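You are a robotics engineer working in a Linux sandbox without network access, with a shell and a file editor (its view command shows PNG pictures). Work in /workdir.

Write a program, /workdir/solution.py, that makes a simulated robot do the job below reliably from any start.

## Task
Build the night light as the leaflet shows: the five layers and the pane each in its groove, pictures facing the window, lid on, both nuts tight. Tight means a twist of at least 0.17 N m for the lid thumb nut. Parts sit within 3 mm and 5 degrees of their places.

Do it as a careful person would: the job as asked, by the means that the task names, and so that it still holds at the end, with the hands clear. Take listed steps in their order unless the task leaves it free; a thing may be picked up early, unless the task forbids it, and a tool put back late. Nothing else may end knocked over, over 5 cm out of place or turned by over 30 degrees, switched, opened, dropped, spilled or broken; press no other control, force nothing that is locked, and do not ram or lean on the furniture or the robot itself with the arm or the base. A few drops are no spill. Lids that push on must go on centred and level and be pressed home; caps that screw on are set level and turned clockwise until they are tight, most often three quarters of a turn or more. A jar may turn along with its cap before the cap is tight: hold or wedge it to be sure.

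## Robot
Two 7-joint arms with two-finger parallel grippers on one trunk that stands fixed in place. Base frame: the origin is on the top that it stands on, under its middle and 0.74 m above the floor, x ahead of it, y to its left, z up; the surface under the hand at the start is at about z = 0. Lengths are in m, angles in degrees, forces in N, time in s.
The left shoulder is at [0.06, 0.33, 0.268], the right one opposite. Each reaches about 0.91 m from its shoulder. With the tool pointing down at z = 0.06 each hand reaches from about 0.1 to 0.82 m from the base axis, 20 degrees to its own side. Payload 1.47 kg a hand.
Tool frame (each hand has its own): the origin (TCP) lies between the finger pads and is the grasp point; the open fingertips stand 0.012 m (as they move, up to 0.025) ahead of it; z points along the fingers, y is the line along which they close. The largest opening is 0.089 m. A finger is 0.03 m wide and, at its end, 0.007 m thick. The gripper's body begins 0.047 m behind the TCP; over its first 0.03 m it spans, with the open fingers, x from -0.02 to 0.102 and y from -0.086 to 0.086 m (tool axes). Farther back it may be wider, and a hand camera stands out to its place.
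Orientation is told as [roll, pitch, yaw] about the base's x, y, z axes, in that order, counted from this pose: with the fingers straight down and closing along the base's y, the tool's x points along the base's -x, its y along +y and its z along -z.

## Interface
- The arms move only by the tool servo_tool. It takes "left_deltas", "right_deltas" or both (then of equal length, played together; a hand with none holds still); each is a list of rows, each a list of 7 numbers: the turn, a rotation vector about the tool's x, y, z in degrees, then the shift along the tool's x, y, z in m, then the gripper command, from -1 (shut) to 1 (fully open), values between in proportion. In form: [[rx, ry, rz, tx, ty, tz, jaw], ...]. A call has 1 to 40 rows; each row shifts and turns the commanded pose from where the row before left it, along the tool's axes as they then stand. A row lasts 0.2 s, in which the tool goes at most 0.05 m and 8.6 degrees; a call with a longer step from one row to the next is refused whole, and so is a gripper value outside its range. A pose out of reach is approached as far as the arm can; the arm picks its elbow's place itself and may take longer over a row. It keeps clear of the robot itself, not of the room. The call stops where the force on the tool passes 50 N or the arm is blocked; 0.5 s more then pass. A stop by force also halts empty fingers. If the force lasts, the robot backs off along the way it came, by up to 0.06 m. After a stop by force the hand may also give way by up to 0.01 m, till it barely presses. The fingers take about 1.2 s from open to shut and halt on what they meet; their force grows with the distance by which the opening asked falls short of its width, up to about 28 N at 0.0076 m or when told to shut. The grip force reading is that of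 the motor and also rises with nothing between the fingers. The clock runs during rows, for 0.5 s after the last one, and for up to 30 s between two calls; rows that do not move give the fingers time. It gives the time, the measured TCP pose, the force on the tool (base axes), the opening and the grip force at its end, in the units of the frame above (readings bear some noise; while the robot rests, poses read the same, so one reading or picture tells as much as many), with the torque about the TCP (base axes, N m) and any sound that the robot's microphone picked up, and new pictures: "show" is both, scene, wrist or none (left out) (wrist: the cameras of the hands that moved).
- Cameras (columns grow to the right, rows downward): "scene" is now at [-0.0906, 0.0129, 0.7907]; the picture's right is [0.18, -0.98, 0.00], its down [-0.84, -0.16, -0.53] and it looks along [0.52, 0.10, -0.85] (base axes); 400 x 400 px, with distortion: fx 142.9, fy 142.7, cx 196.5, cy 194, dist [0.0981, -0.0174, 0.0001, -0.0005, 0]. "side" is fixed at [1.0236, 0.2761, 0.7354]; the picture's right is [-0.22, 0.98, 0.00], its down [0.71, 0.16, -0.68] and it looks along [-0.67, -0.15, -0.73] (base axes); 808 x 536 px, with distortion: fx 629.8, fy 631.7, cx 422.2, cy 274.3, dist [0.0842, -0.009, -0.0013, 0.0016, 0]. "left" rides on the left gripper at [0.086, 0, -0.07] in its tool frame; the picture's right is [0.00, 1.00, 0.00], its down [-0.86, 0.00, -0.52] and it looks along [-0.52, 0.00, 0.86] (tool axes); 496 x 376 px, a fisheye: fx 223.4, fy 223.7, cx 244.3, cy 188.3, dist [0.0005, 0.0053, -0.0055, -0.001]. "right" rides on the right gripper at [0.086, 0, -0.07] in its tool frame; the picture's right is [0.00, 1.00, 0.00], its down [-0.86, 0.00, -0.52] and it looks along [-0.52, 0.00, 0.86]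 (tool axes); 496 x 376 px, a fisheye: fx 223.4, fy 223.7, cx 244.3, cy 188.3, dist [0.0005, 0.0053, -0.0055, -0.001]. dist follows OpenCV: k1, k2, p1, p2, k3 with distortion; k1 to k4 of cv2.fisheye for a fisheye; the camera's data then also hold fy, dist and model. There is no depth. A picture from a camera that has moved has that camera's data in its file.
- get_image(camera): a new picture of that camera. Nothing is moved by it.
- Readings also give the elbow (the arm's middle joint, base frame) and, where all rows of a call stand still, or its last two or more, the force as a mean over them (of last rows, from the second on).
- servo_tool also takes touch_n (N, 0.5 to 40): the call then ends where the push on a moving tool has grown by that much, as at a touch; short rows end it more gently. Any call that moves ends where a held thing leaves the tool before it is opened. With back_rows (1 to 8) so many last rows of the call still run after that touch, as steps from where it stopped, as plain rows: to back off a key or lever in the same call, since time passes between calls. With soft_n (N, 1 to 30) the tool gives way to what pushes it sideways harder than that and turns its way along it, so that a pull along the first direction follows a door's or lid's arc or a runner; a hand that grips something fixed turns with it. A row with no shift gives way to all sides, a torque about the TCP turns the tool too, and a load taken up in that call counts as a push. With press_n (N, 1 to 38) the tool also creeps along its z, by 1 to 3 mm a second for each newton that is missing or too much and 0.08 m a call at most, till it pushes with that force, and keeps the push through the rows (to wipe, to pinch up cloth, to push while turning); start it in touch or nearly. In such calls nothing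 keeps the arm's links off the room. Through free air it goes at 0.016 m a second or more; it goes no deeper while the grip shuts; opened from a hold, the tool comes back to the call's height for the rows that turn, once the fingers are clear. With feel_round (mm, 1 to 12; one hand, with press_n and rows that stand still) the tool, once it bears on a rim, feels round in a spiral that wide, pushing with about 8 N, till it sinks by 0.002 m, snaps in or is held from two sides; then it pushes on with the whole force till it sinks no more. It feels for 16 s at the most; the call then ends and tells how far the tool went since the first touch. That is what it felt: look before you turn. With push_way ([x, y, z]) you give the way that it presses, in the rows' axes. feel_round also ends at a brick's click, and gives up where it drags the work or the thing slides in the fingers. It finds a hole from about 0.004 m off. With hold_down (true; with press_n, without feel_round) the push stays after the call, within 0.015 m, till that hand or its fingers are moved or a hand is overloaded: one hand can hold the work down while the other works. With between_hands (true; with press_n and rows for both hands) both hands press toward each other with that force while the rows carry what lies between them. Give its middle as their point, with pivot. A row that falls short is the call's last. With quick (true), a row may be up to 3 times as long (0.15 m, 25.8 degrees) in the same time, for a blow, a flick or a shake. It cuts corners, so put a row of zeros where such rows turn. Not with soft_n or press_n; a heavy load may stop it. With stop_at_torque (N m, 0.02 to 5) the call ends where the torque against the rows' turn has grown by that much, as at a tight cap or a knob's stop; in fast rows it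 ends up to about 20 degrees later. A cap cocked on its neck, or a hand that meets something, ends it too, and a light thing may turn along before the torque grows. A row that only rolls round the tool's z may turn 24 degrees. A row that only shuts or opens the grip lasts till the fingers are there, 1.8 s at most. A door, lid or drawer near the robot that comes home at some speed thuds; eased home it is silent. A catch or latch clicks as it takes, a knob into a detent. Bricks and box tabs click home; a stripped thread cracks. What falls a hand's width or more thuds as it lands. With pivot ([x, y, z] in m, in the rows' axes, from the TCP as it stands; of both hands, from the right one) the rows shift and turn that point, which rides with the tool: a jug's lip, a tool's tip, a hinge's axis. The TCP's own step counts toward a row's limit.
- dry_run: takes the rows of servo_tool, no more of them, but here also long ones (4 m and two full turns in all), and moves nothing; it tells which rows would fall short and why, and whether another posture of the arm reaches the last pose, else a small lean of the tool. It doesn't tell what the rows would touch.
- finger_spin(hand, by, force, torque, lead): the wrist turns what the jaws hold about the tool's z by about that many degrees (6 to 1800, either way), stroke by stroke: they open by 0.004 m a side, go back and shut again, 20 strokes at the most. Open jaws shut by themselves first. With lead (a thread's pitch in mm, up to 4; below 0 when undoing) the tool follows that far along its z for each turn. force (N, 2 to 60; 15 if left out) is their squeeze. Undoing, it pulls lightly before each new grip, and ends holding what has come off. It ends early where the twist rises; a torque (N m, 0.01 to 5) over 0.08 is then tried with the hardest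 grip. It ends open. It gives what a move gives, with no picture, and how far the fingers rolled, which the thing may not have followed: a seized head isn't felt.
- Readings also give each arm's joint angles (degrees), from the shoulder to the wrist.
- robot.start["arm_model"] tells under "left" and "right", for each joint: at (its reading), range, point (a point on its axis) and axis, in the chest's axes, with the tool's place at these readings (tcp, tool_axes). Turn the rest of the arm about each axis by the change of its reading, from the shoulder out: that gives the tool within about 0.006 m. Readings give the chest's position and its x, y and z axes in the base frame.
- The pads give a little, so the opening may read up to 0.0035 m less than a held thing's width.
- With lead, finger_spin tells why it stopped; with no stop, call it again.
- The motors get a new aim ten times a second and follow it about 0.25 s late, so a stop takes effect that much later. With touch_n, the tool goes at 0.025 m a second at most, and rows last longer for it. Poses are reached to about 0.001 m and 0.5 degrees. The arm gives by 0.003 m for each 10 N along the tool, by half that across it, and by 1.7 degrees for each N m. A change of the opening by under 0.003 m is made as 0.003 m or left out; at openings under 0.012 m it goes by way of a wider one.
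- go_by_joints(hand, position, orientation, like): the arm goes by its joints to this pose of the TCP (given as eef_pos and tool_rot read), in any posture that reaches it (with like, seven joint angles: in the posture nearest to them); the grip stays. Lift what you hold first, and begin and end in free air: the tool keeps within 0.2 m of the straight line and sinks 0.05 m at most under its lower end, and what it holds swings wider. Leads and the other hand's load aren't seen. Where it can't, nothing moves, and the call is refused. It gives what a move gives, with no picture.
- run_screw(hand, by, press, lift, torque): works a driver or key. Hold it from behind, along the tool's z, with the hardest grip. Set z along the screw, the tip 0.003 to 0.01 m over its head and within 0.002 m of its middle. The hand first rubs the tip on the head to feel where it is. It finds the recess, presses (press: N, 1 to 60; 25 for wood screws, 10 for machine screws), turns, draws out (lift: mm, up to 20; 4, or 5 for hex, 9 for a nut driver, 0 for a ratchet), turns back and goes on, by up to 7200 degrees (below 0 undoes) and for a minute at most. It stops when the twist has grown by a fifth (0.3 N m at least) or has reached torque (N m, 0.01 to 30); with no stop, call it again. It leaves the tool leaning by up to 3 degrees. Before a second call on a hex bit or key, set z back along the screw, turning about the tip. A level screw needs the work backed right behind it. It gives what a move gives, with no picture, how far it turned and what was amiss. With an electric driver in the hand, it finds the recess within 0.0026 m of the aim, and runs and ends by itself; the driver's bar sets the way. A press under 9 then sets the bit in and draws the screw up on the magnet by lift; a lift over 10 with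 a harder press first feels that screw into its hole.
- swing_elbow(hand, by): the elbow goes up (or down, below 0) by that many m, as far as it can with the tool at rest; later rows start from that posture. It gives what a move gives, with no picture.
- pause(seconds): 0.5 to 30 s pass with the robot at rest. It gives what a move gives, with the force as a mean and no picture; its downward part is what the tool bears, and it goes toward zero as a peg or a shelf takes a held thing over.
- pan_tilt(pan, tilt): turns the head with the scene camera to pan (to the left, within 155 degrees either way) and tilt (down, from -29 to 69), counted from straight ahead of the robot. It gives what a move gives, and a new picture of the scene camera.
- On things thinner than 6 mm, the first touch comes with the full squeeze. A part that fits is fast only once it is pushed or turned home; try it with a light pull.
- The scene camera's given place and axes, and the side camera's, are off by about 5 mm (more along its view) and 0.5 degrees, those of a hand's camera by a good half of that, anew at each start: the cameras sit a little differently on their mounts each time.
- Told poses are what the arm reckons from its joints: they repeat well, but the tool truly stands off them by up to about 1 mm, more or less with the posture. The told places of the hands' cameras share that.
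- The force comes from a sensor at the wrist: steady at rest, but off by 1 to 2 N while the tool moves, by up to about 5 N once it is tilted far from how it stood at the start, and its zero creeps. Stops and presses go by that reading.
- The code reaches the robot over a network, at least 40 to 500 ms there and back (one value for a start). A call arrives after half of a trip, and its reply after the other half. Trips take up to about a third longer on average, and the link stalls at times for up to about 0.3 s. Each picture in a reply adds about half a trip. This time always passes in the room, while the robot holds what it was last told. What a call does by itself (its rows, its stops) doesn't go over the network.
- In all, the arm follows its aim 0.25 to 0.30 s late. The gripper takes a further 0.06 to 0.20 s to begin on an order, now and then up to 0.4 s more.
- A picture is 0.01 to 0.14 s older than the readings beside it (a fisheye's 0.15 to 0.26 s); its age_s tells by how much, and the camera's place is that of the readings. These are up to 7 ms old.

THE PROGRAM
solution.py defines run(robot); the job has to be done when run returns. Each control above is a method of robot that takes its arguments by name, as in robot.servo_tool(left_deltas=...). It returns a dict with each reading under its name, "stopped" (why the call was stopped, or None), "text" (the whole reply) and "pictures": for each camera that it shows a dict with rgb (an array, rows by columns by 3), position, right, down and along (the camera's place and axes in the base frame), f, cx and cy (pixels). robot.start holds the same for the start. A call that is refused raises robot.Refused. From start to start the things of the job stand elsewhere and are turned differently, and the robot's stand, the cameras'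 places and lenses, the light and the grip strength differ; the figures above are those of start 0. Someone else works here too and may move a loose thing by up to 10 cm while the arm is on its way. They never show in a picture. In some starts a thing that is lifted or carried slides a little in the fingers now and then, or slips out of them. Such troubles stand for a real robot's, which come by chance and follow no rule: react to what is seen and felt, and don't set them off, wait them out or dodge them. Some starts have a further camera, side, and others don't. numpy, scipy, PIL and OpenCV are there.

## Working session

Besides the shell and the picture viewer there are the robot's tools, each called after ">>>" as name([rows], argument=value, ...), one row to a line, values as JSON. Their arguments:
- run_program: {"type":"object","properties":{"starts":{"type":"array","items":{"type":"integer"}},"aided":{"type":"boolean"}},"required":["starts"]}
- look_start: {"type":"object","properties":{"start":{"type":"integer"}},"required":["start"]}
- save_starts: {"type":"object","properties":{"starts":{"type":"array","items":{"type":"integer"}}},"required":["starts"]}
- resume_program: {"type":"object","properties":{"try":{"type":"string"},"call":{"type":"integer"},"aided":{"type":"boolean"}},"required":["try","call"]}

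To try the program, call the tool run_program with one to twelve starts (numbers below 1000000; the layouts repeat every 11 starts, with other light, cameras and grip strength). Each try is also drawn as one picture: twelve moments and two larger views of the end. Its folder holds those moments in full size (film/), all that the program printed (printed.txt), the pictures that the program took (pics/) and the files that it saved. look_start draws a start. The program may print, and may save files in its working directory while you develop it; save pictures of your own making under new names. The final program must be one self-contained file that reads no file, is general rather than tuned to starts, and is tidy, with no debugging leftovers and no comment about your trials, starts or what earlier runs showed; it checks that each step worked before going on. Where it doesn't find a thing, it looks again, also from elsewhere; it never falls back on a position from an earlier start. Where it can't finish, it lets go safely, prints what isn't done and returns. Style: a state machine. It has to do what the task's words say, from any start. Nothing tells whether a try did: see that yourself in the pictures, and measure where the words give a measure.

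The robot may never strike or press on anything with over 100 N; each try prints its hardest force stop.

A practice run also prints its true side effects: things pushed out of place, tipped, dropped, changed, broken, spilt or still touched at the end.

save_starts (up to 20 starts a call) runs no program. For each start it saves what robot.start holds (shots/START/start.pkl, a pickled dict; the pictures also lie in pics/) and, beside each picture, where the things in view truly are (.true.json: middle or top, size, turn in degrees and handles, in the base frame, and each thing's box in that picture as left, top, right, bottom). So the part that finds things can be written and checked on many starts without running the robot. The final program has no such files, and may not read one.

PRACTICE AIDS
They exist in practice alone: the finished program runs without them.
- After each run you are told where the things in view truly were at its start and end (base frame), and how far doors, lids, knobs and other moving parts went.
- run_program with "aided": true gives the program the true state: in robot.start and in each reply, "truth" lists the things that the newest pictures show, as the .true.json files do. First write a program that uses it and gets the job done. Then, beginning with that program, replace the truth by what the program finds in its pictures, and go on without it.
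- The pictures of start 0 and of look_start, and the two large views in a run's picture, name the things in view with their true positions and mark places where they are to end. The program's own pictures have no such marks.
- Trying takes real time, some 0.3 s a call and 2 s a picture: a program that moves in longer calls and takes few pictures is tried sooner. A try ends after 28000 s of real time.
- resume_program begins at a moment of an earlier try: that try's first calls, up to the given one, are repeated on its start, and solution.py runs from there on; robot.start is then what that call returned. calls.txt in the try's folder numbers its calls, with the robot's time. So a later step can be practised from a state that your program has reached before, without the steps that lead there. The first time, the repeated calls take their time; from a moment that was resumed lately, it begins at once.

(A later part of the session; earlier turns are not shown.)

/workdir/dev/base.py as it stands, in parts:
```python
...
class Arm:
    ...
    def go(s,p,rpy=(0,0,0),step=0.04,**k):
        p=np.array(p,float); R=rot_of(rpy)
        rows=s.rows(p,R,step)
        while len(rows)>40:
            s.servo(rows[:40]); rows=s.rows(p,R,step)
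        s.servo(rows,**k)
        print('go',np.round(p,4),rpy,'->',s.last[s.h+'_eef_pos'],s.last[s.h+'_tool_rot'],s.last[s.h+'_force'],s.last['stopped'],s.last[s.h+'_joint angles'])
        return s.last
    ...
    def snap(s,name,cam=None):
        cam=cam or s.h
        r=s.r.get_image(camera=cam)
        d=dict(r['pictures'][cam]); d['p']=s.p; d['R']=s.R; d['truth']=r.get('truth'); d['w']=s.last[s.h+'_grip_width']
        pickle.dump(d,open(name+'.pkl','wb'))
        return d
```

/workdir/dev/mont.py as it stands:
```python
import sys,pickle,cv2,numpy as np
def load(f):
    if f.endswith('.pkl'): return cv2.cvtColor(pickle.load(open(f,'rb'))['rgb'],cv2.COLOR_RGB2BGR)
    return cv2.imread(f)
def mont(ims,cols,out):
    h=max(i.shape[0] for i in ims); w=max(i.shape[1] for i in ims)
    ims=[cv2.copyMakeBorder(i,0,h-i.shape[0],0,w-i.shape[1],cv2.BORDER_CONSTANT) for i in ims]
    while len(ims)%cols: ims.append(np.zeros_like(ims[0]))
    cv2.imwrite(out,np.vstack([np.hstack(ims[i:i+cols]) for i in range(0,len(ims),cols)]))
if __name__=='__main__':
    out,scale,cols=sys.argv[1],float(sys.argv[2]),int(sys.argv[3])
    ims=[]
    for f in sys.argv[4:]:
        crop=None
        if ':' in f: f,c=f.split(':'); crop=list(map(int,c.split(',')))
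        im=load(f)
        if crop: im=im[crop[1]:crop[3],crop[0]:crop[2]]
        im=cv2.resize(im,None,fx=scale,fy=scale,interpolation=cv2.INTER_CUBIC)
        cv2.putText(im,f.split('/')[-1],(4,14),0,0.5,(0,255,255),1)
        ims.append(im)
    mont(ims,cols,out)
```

View /workdir/v1.png

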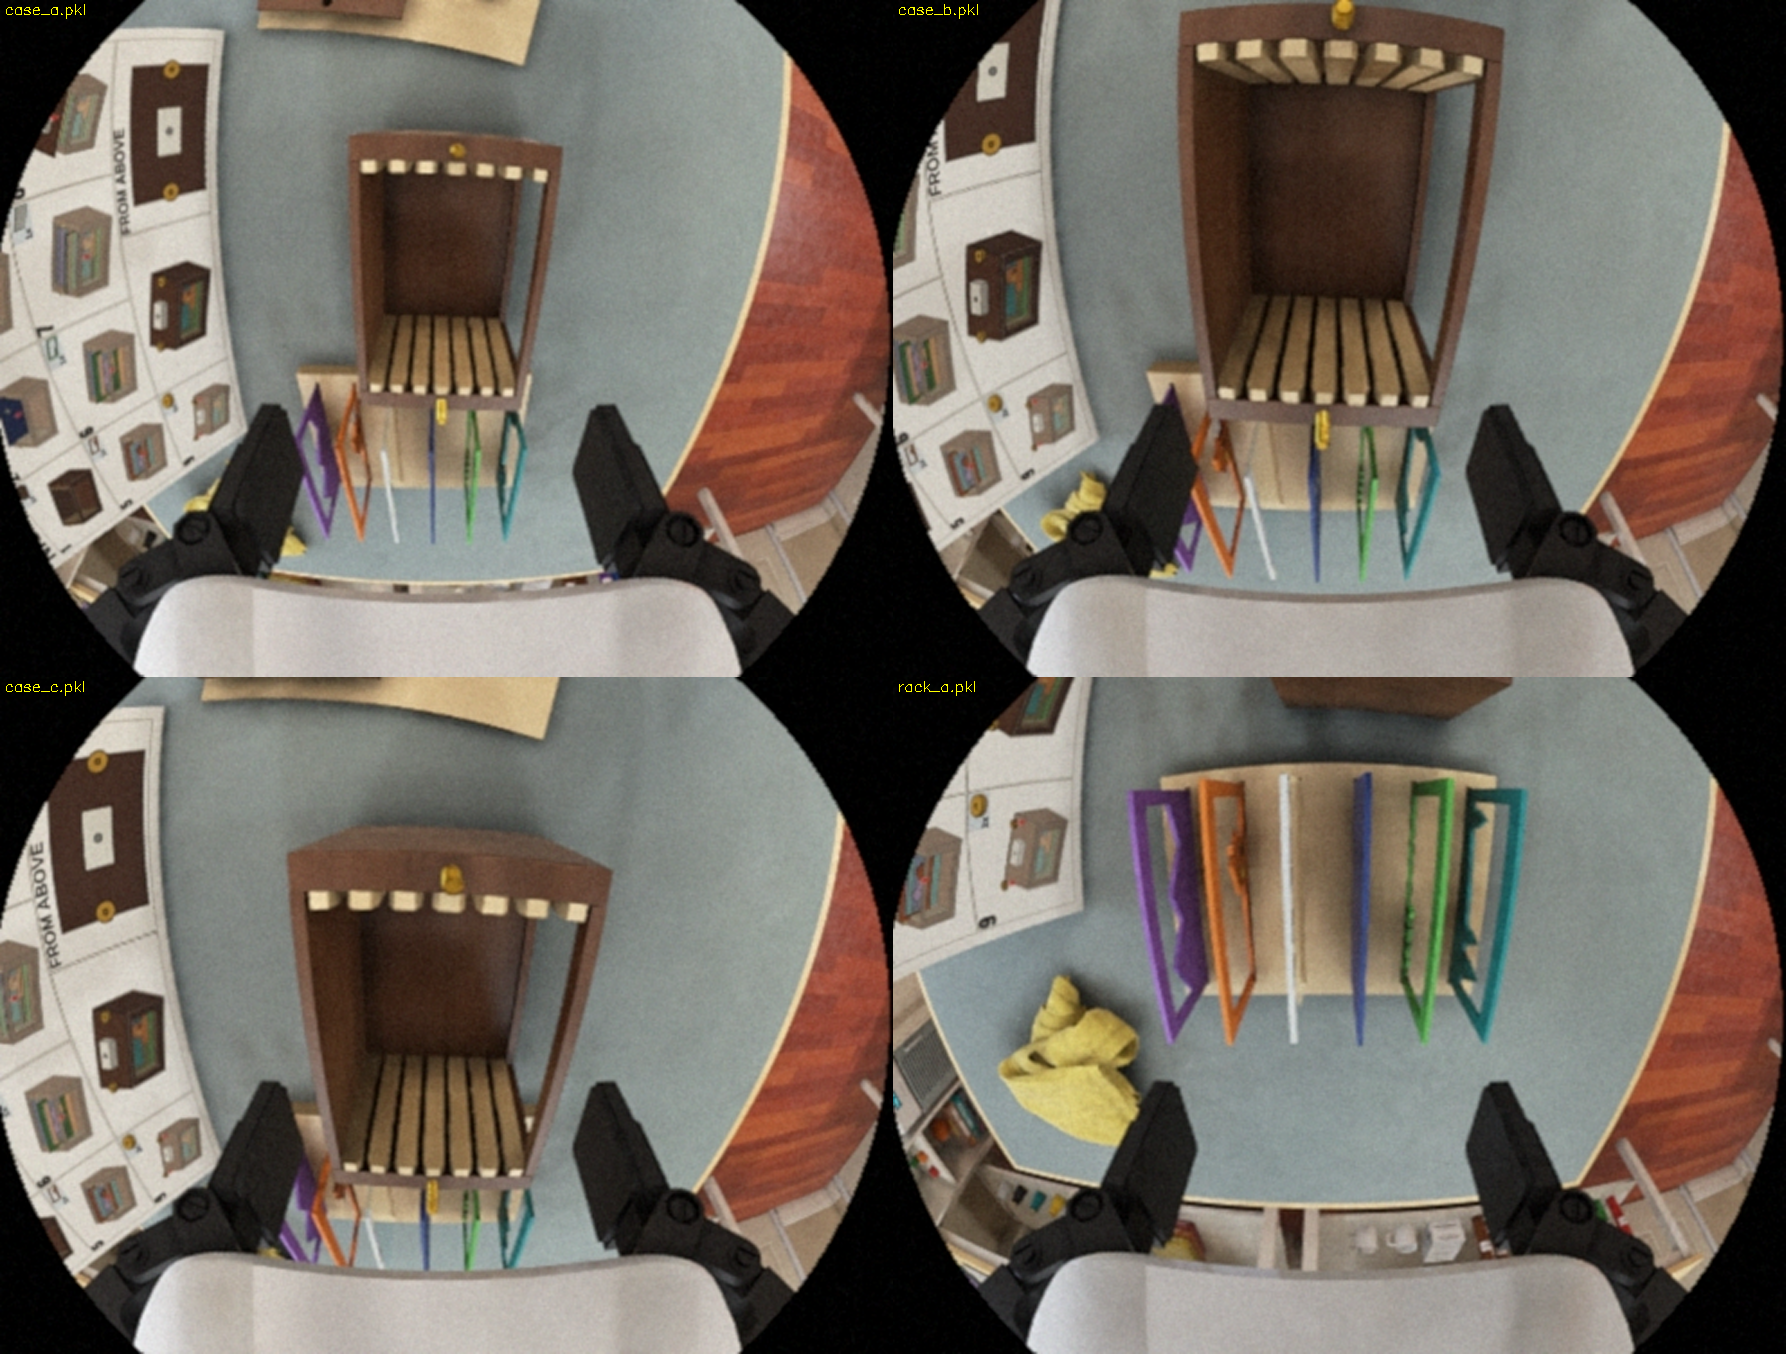

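View /workdir/v2.png

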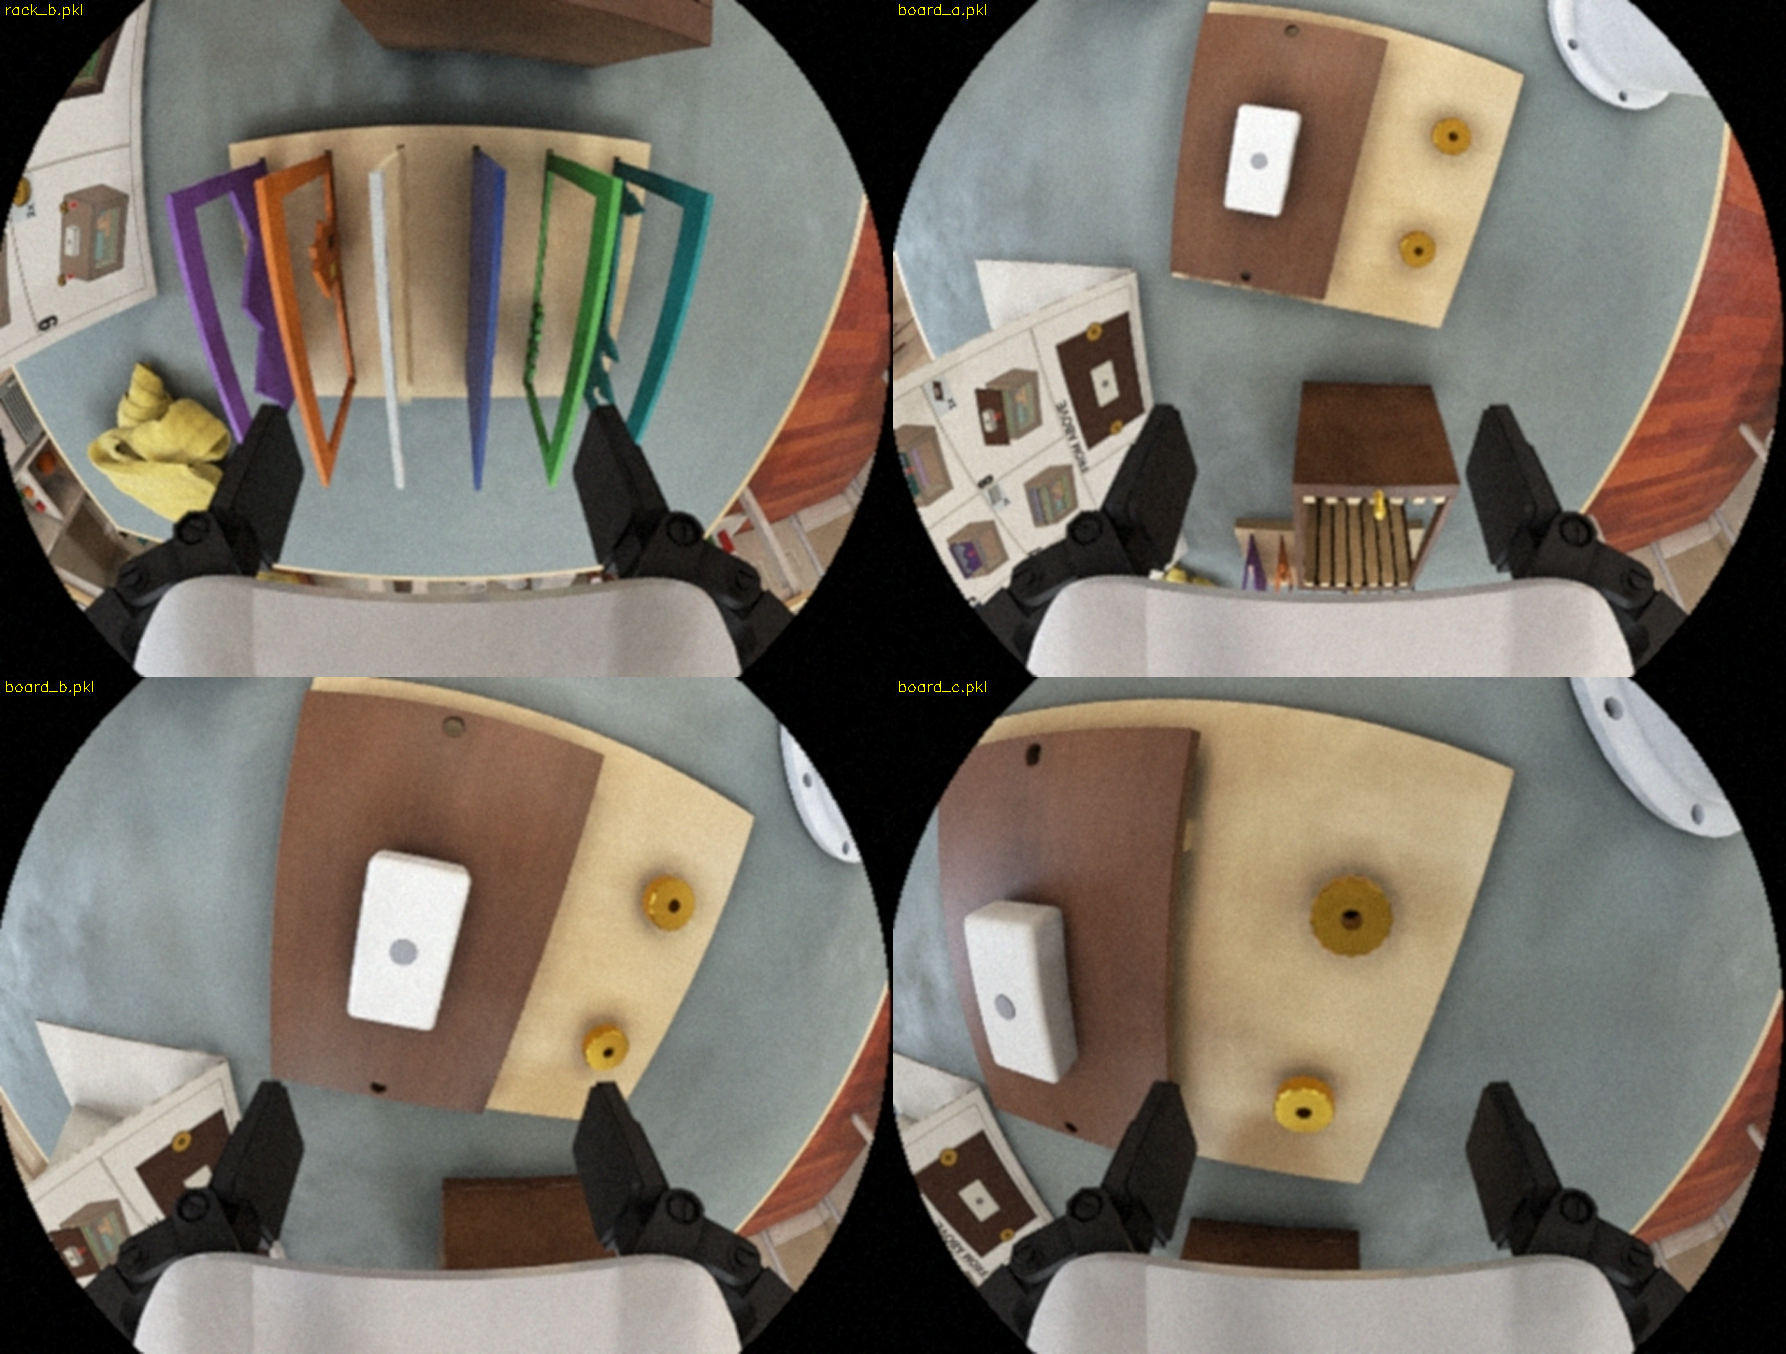

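View /workdir/v3.png

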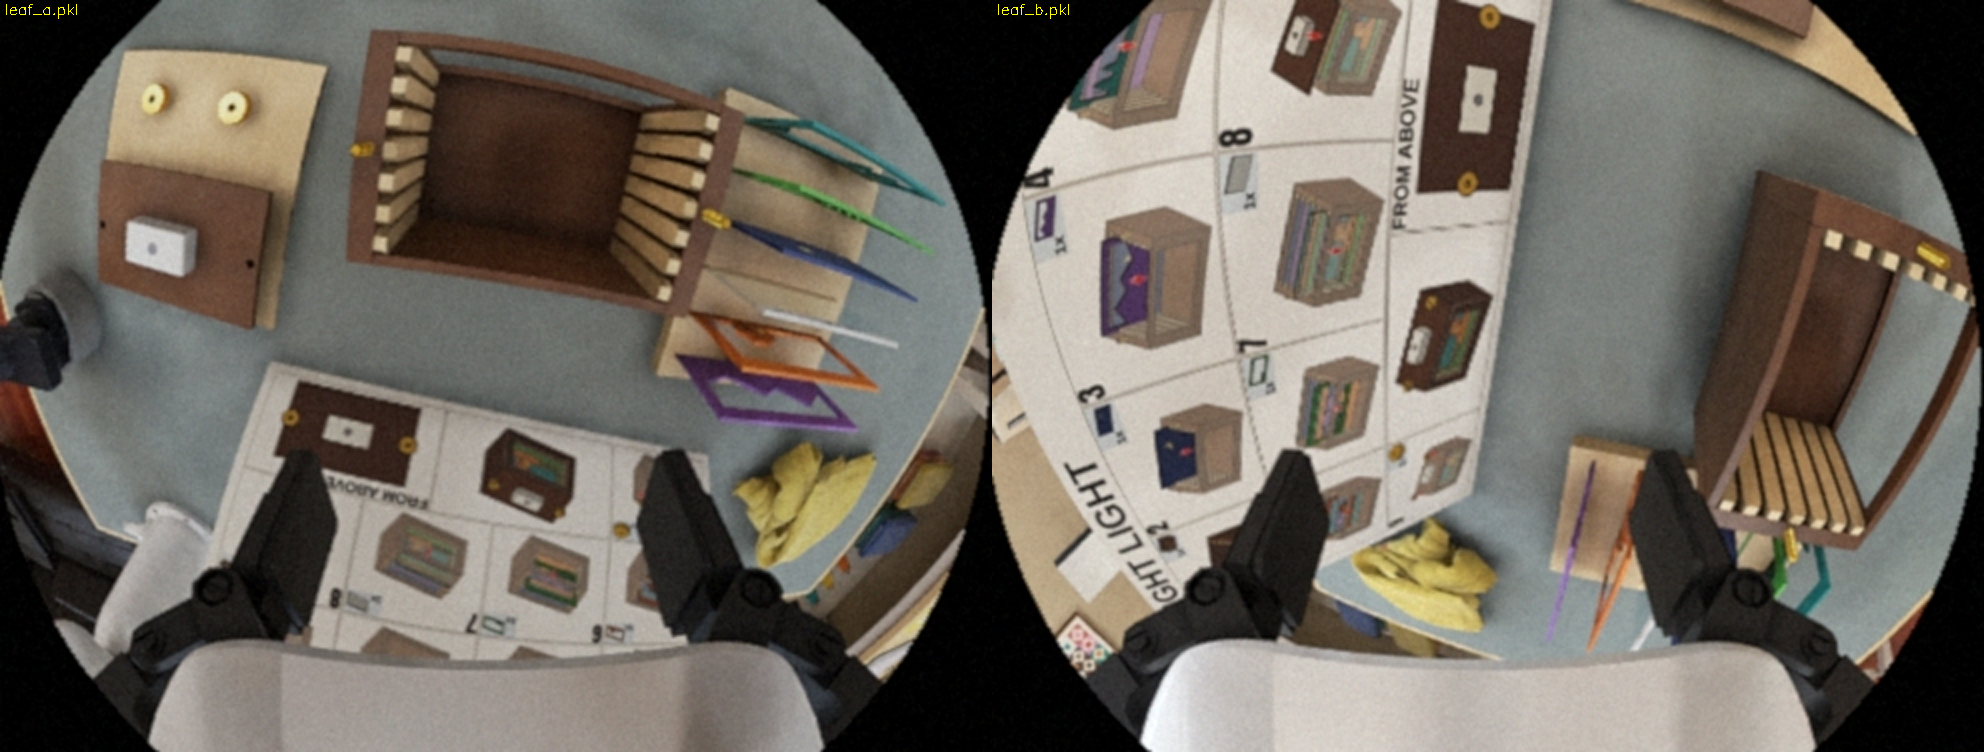

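```bash
cd /workdir; cat > dev/cam.py <<'E'
import numpy as np, cv2, pickle, json
def axes(c): return np.array([c['right'],c['down'],c['along']],float)
def project(c,P):
    P=np.asarray(P,float); q=(P-np.array(c['position']))@axes(c).T
    d=c['dist']
    if c['model']=='fisheye':
        r=np.hypot(q[...,0],q[...,1])+1e-12; t=np.arctan2(r,q[...,2]); t2=t*t
        td=t*(1+t2*(d[0]+t2*(d[1]+t2*(d[2]+t2*d[3]))))
        x=q[...,0]/r*td; y=q[...,1]/r*td
    else:
        a=q[...,0]/q[...,2]; b=q[...,1]/q[...,2]; r2=a*a+b*b; k=1+r2*(d[0]+r2*(d[1]+r2*d[4]))
        x=a*k+2*d[2]*a*b+d[3]*(r2+2*a*a); y=b*k+d[2]*(r2+2*b*b)+2*d[3]*a*b
    return np.stack([c['cx']+c['f']*x,c['cy']+c['fy']*y],-1)
def ortho(c,o,ex,ey,w,h,res,interp=cv2.INTER_CUBIC):
    u=(np.arange(int(w/res))+.5)*res-w/2; v=(np.arange(int(h/res))+.5)*res-h/2
    P=np.array(o)+u[None,:,None]*np.array(ex)+v[:,None,None]*np.array(ey)
    m=project(c,P).astype(np.float32)
    return cv2.remap(c['rgb'],m[...,0],m[...,1],interp)
def L(f): return pickle.load(open(f,'rb'))
def save(f,im): cv2.imwrite(f,cv2.cvtColor(im,cv2.COLOR_RGB2BGR))
E
cat > dev/e2.py <<'E'
def run(robot):
    a=Arm(robot)
    a.go([0.45,0.14,0.28])
    for i,(x,y,z) in enumerate([(0.66,-0.04,0.22),(0.57,-0.03,0.22),(0.48,-0.02,0.22),(0.39,-0.01,0.22)]):
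        a.go([x,y,z],(-45,0,0)); a.snap('leaf%d'%i)
    for i,(x,y,z) in enumerate([(0.39,0.02,0.13),(0.48,0.01,0.17),(0.57,0.0,0.17),(0.66,-0.01,0.17)]):
        a.go([x,y,z+.02],(-30,0,0)); a.snap('leafl%d'%i)
    a.go([0.6,0.2,0.28])
    a.go([0.72,0.30,0.16],(-35,0,0)); a.snap('rack_l')
    a.go([0.72,0.2,0.18],(-20,0,0)); a.snap('rack_l2')
    a.go([0.72,0.1,0.18],(0,0,0)); a.snap('rack_m')
    a.go([0.72,0.0,0.18],(0,0,0)); a.snap('rack_r')
E
cat dev/base.py dev/e2.py > solution.py
python3 - <<'E'
import sys; sys.path.insert(0,'dev')
from cam import *
s=L('shots/8/start.pkl'); c=s['pictures']['side']
yaw=np.radians(-179); ex=np.array([np.cos(yaw),np.sin(yaw),0]); back=np.array([-np.sin(yaw),np.cos(yaw),0])
up=back*np.sin(np.radians(35))+np.array([0,0,np.cos(np.radians(35))])
save('v1.png',ortho(c,[0.381,-0.151,0.133],ex,-up,0.5,0.38,0.0003))
E
```

```text
(no output)
```

View /workdir/v1.png

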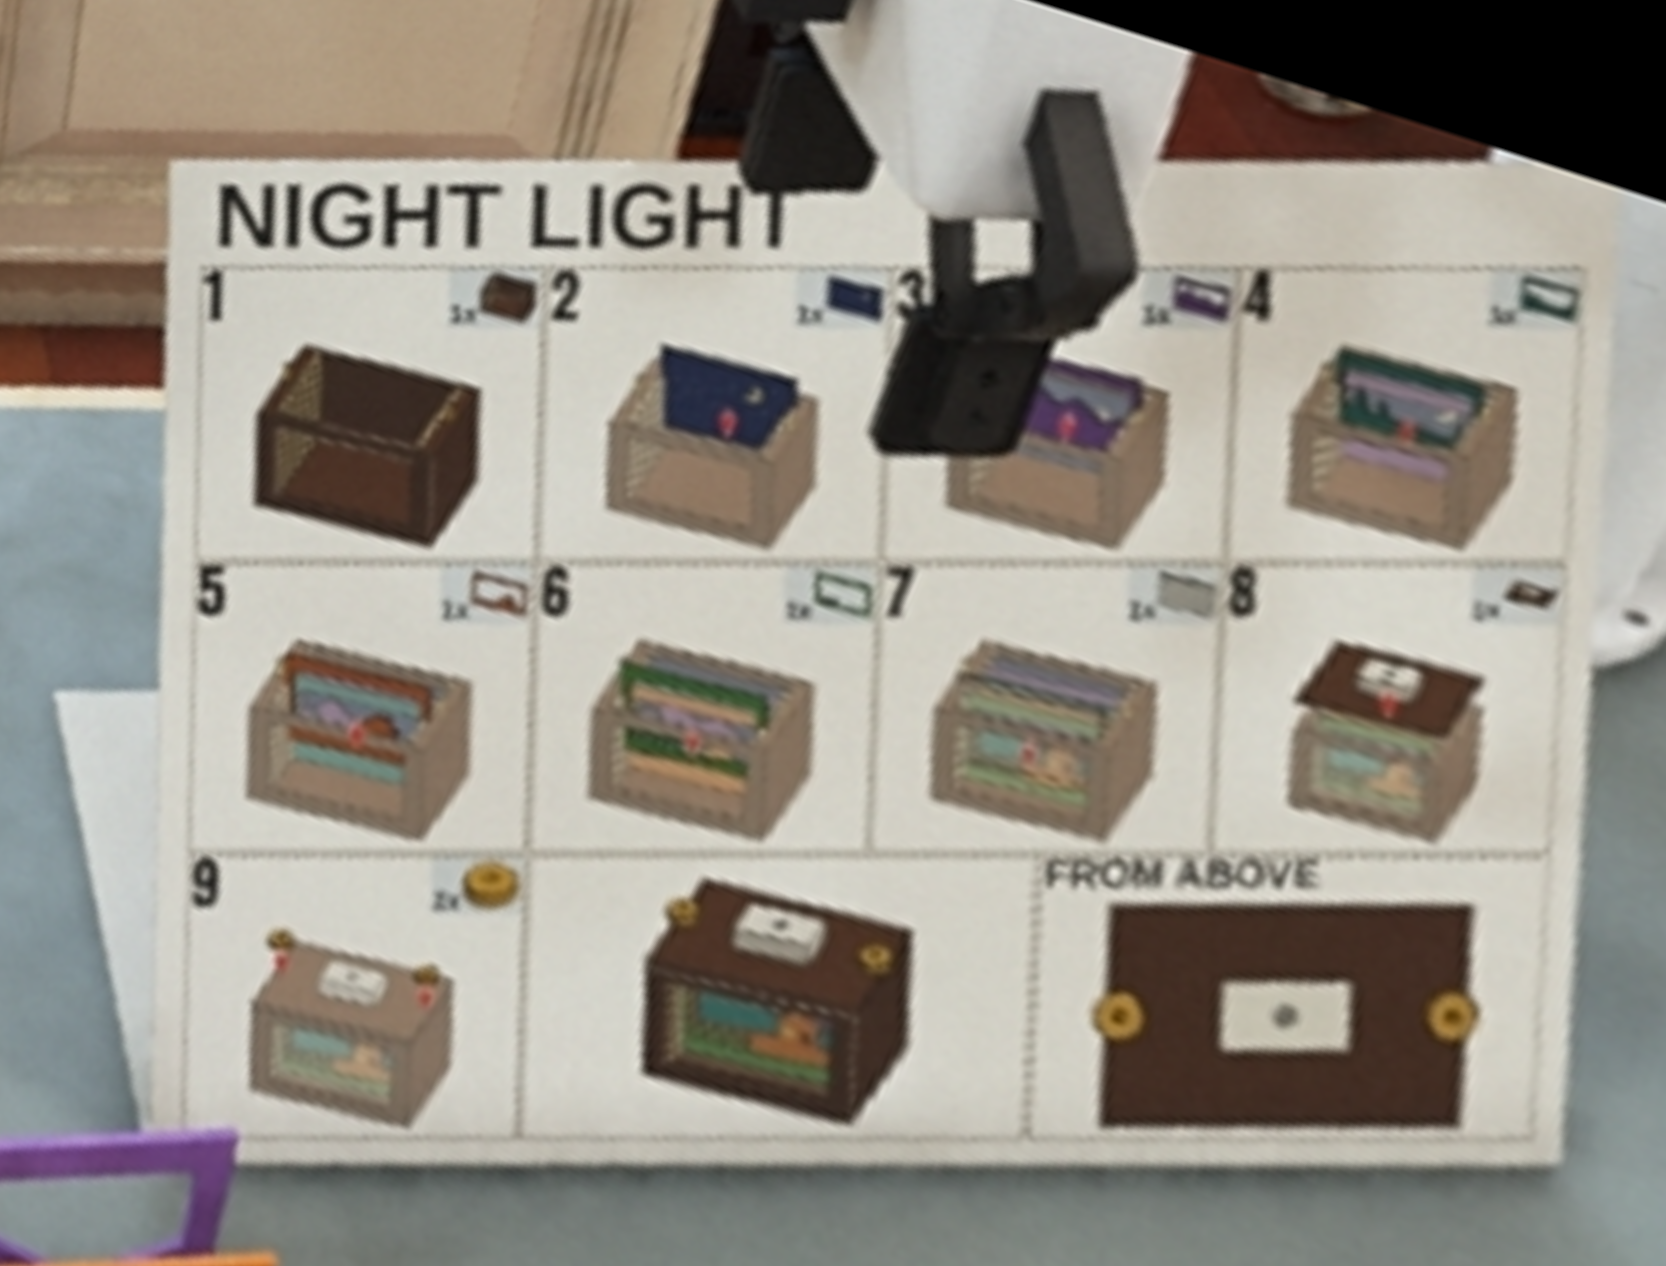

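>>> run_program(starts=[0], aided=true)

```text
start 0: the program ran to its end; ended at 23 s after 26 calls; force stops 0; side effects: none; picture: runs/003_start0/film.png
truly, at the start (base frame, m): night light case middle [0.457, 0.146, 0.066], turned 177.0 degrees; sky layer middle [0.67, 0.134, 0.054], turned -180.0 degrees; mountain layer middle [0.67, 0.02, 0.054], turned -180.0 degrees; forest layer middle [0.67, 0.21, 0.054], turned -180.0 degrees; cottage layer middle [0.67, 0.058, 0.054], turned -180.0 degrees; meadow layer middle [0.67, 0.172, 0.054], turned -180.0 degrees; night light pane middle [0.67, 0.096, 0.054], turned -180.0 degrees; lamp lid middle [0.184, 0.079, 0.03], turned 168.0 degrees; lid thumb nut middle [0.246, 0.178, 0.013], turned 78.0 degrees; lid thumb nut middle [0.168, 0.195, 0.013], turned 78.0 degrees; night light leaflet middle [0.458, -0.155, 0.133], turned 172.0 degrees; lamp lid board middle [0.193, 0.123, 0.008], turned 168.0 degrees
truly, at the end (base frame, m): night light case middle [0.457, 0.146, 0.066], turned 177.0 degrees; sky layer middle [0.67, 0.134, 0.054], turned -180.0 degrees; mountain layer middle [0.67, 0.02, 0.054], turned -180.0 degrees; forest layer middle [0.67, 0.21, 0.054], turned -180.0 degrees; cottage layer middle [0.67, 0.058, 0.054], turned -180.0 degrees; meadow layer middle [0.67, 0.172, 0.054], turned -180.0 degrees; night light pane middle [0.67, 0.096, 0.054], turned -180.0 degrees; lamp lid middle [0.184, 0.079, 0.03], turned 168.0 degrees; lid thumb nut middle [0.246, 0.178, 0.013], turned 78.0 degrees; lid thumb nut middle [0.168, 0.195, 0.013], turned 78.0 degrees; layer rack middle [0.67, 0.115, 0.008], turned -180.0 degrees; yellow t-shirt middle [0.846, -0.152, 0.023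], its own corners (two of the hem, then the upper outer ends) [[0.935, -0.133, 0.002], [0.865, -0.074, 0.015], [0.791, -0.065, 0.011], [0.881, -0.254, 0.001]], the middle of its top edge [0.739, -0.12, 0.014], 24% lying open; night light leaflet middle [0.458, -0.155, 0.133], turned 172.0 degrees
go [0.45 0.14 0.28] (0, 0, 0) -> [0.4506, 0.1397, 0.2804] [0.1, 0.1, 0.0] [-0.5, 0.3, -0.4] None [58.8, -9.7, -30.5, 117.2, -5.2, 71.4, -149.7]
go [ 0.66 -0.04  0.22] (-45, 0, 0) -> [0.6599, -0.04, 0.2209] [-45.1, 0.0, 0.1] [-0.2, 0.5, -0.2] None [-0.1, 39.8, 30.7, 79.9, 29.7, 50.0, -175.2]
go [ 0.57 -0.03  0.22] (-45, 0, 0) -> [0.5696, -0.0297, 0.2197] [-45.2, -0.2, 0.2] [0.2, 0.1, 0.3] None [-21.5, 28.9, 54.1, 106.7, 28.8, 37.5, -175.6]
go [ 0.48 -0.02  0.22] (-45, 0, 0) -> [0.4792, -0.0199, 0.2196] [-44.8, 0.1, -0.2] [-0.4, 0.1, 0.1] None [-48.5, 23.1, 83.3, 126.4, 31.2, 30.4, -175.2]
go [ 0.39 -0.01  0.22] (-45, 0, 0) -> [0.3905, -0.0098, 0.2201] [-44.8, -0.1, -0.1] [-0.7, 0.1, -0.5] None [-72.6, 33.2, 110.8, 145.1, 14.8, 20.4, -158.9]
go [0.39 0.02 0.15] (-30, 0, 0) -> [0.3908, 0.0193, 0.1502] [-30.3, 0.0, -0.2] [-0.6, 0.1, -0.2] None [-67.5, 22.4, 103.2, 145.3, 8.4, 22.8, -154.0]
go [0.48 0.01 0.19] (-30, 0, 0) -> [0.4791, 0.0102, 0.1897] [-30.2, 0.3, 0.1] [-0.3, -0.1, 0.5] None [-46.2, 22.1, 79.7, 125.7, 7.6, 34.7, -155.8]
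go [0.57 0.   0.19] (-30, 0, 0) -> [0.57, -0.0006, 0.1909] [-29.7, -0.1, 0.2] [-0.5, 0.2, 0.0] None [-25.3, 34.0, 59.9, 104.8, -3.9, 42.2, -151.3]
go [ 0.66 -0.01  0.19] (-30, 0, 0) -> [0.6601, -0.009, 0.1903] [-30.2, -0.3, -0.1] [-0.4, 0.0, -0.1] None [-11.8, 48.5, 51.1, 78.0, -10.2, 53.4, -151.8]
go [0.6  0.2  0.28] (0, 0, 0) -> [0.6011, 0.1991, 0.2797] [-0.1, 0.1, 0.2] [0.0, 0.3, -0.4] None [-25.4, 21.6, 48.1, 88.1, -16.2, 77.7, -155.5]
go [0.72 0.3  0.16] (-35, 0, 0) -> [0.7203, 0.301, 0.1608] [-34.8, -0.1, -0.1] [0.0, 0.8, 0.0] None [-40.7, 62.0, 60.9, 66.3, -16.4, 72.3, -175.4]
go [0.72 0.2  0.18] (-20, 0, 0) -> [0.7203, 0.2011, 0.1795] [-20.0, 0.3, 0.1] [0.2, 0.5, 0.1] None [-25.3, 54.8, 54.8, 65.4, -23.5, 72.0, -160.9]
go [0.72 0.1  0.18] (0, 0, 0) -> [0.7186, 0.0973, 0.1799] [0.1, 0.0, -0.1] [0.2, 0.0, -0.7] None [6.0, 61.7, 41.4, 37.4, -35.8, 88.6, -150.3]
go [0.72 0.   0.18] (0, 0, 0) -> [0.7179, 0.0762, 0.1803] [-0.1, -0.2, -0.1] [-0.1, 0.1, 0.1] None [14.5, 68.6, 38.4, 20.9, -35.5, 94.4, -152.8]
```

```bash
cd /workdir; R=runs/003_start0; python3 dev/mont.py v1.png 1.8 2 $R/rack_l.pkl $R/rack_l2.pkl $R/leafl3.pkl $R/leaf2.pkl
python3 - <<'E'
import sys; sys.path.insert(0,'dev')
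from cam import *
yaw=np.radians(172); ex=np.array([np.cos(yaw),np.sin(yaw),0]); back=np.array([-np.sin(yaw),np.cos(yaw),0])
up=back*np.sin(np.radians(30))+np.array([0,0,np.cos(np.radians(30))])
ims=[ortho(L('runs/003_start0/leaf%d.pkl'%i),[0.458,-0.155,0.133]-0.015*back,ex,-up,0.46,0.33,0.0005) for i in range(4)]
save('v2.png',np.vstack([np.hstack(ims[:2]),np.hstack(ims[2:])]))
E
```

```text
(no output)
```

View /workdir/v1.png

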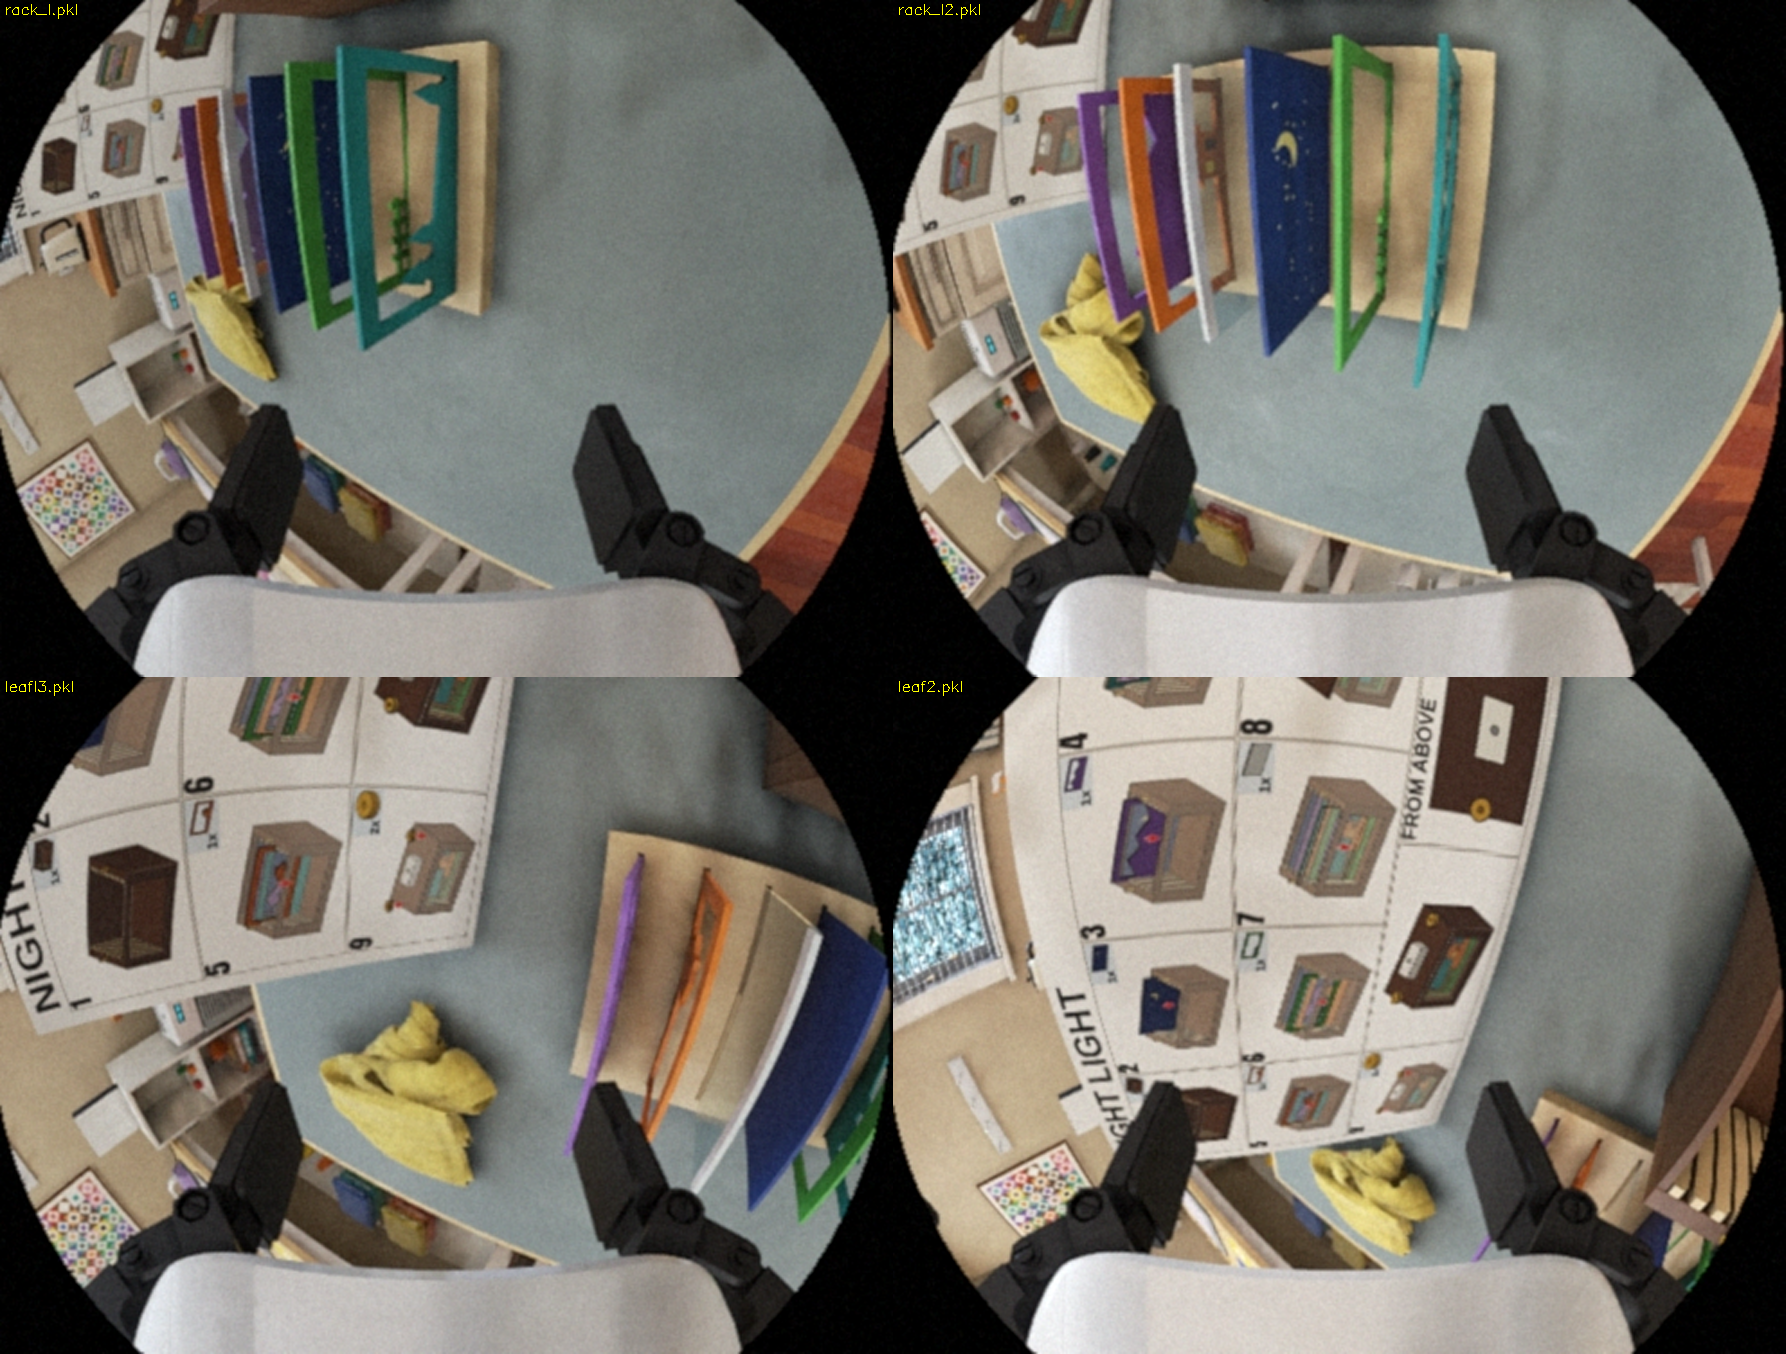

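View /workdir/v2.png

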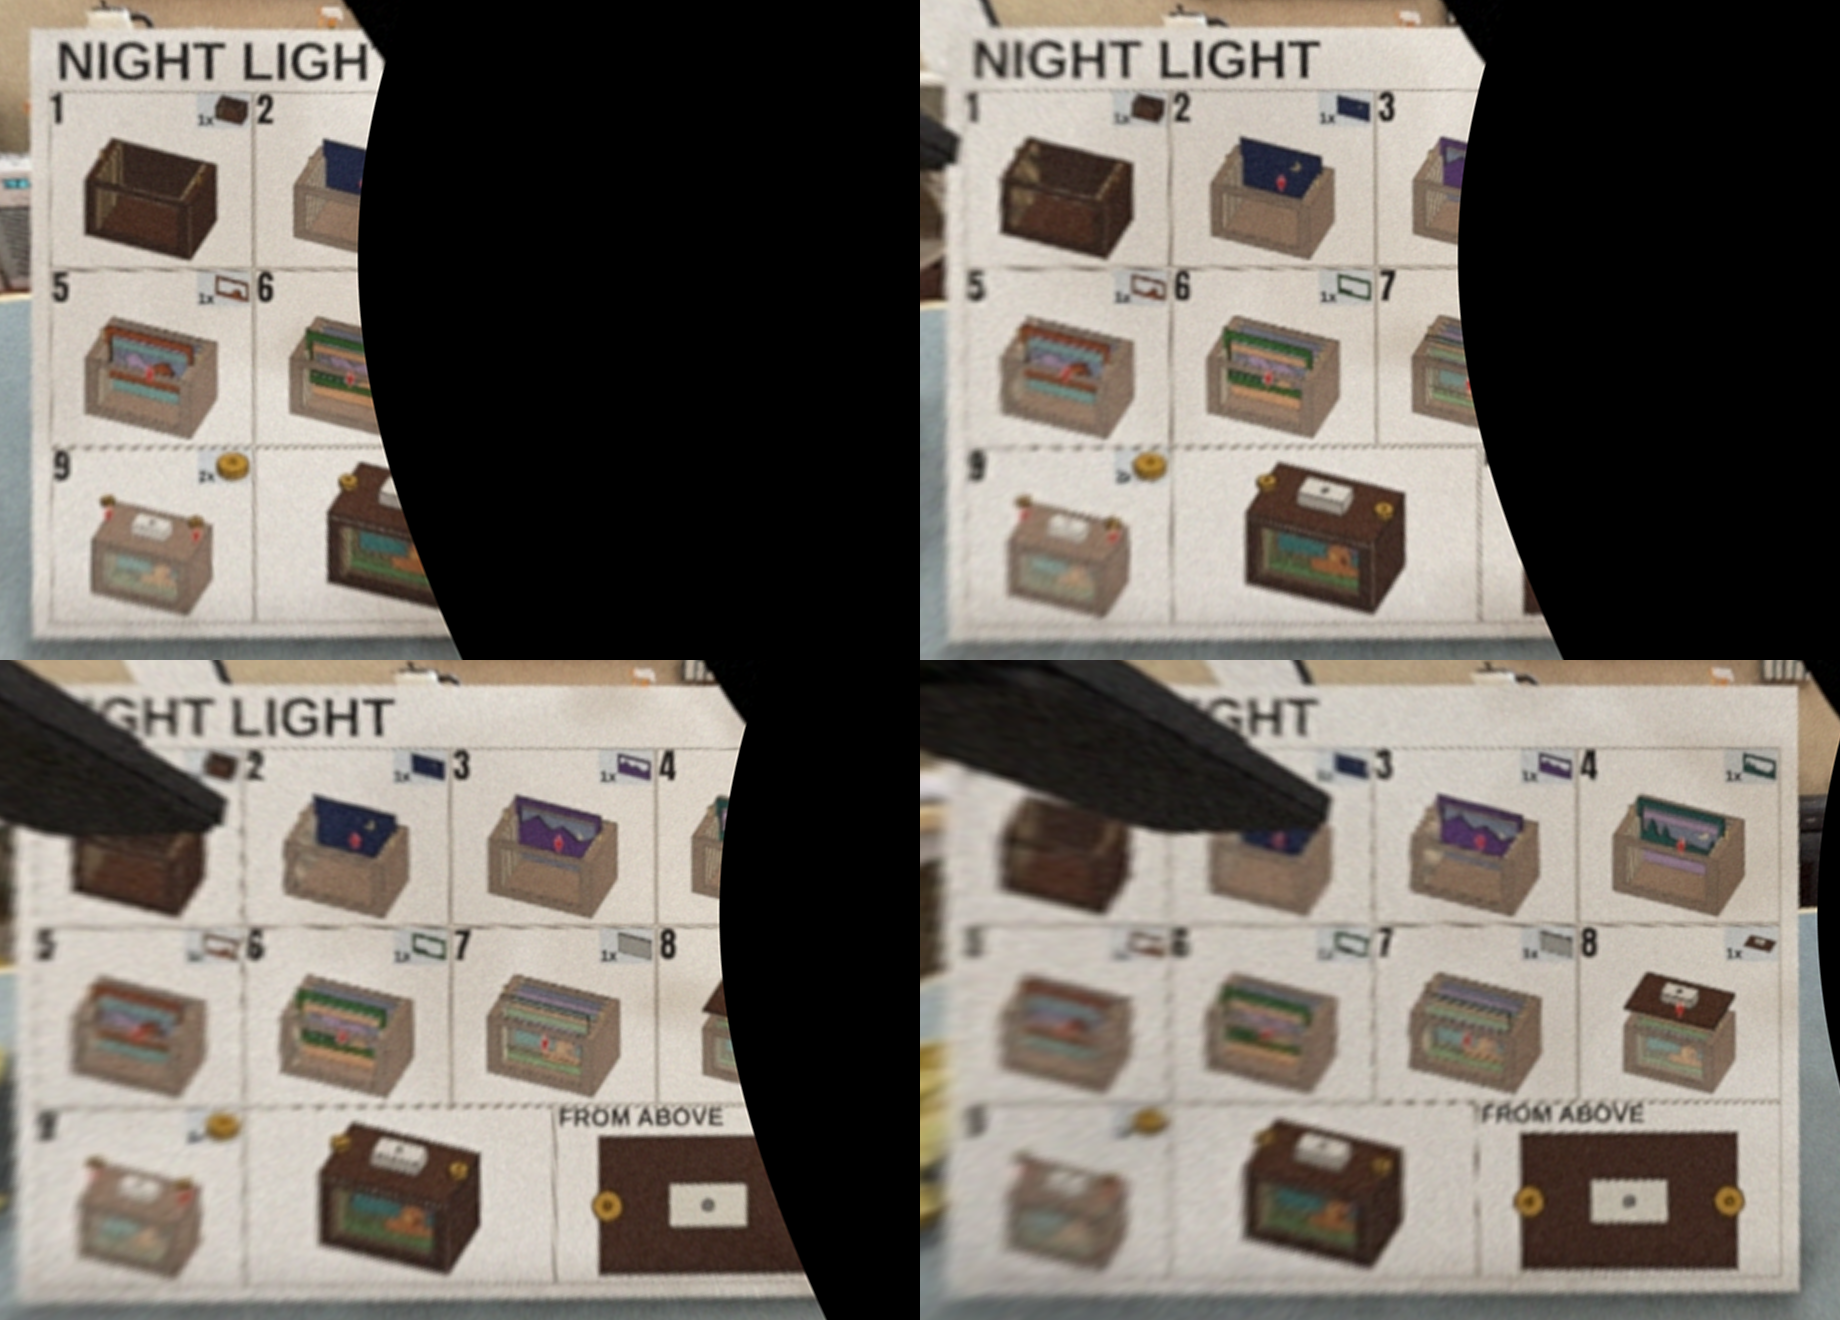

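```bash
cd /workdir; python3 - <<'E'
import sys; sys.path.insert(0,'dev')
from cam import *
yaw=np.radians(-3); ex=np.array([np.cos(yaw),np.sin(yaw),0]); ey=np.array([-np.sin(yaw),np.cos(yaw),0])
V=[L('runs/002_start0/%s.pkl'%n) for n in ['case_a','case_b','case_c','leaf_a']]
for z in np.arange(0.100,0.122,0.002):
    ims=[ortho(v,[0.457,0.146,z],ex,-ey,0.18,0.115,0.0005).astype(float).mean(2) for v in V]
    a=[(i[:,8:44]-i[:,8:44].mean()).ravel() for i in ims]; b=[(i[:,-44:-8]-i[:,-44:-8].mean()).ravel() for i in ims]
    print(round(z,3),np.round(np.corrcoef(a)[np.triu_indices(4,1)],2),np.round(np.corrcoef(b)[np.triu_indices(4,1)],2))
z=0.11
ims=[ortho(v,[0.457,0.146,z],ex,-ey,0.22,0.14,0.00025) for v in V]
save('v1.png',np.vstack([np.hstack(ims[:2]),np.hstack(ims[2:])]))
E
```

```text
0.1 [0.61 0.91 0.26 0.6  0.67 0.23] [0.89 0.75 0.37 0.62 0.43 0.23]
0.102 [0.68 0.93 0.35 0.68 0.69 0.35] [0.89 0.81 0.41 0.67 0.48 0.21]
0.104 [0.75 0.94 0.45 0.76 0.72 0.49] [0.88 0.89 0.46 0.78 0.55 0.28]
0.106 [0.81 0.93 0.54 0.85 0.73 0.61] [0.87 0.93 0.51 0.88 0.63 0.45]
0.108 [0.88 0.91 0.63 0.91 0.74 0.72] [0.86 0.91 0.58 0.95 0.71 0.7 ]
0.11 [0.9  0.88 0.7  0.86 0.72 0.81] [0.85 0.81 0.67 0.94 0.8  0.87]
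0.112 [0.87 0.85 0.76 0.75 0.68 0.88] [0.84 0.65 0.72 0.82 0.79 0.77]
0.114 [0.78 0.8  0.8  0.63 0.64 0.87] [0.78 0.25 0.71 0.4  0.68 0.33]
0.116 [0.64 0.72 0.82 0.49 0.57 0.76] [0.64 0.05 0.63 0.22 0.46 0.14]
0.118 [0.52 0.59 0.8  0.31 0.51 0.58] [0.48 0.05 0.5  0.25 0.17 0.18]
0.12 [0.42 0.45 0.74 0.13 0.44 0.37] [ 0.52 -0.01  0.37  0.2   0.13  0.19]
```

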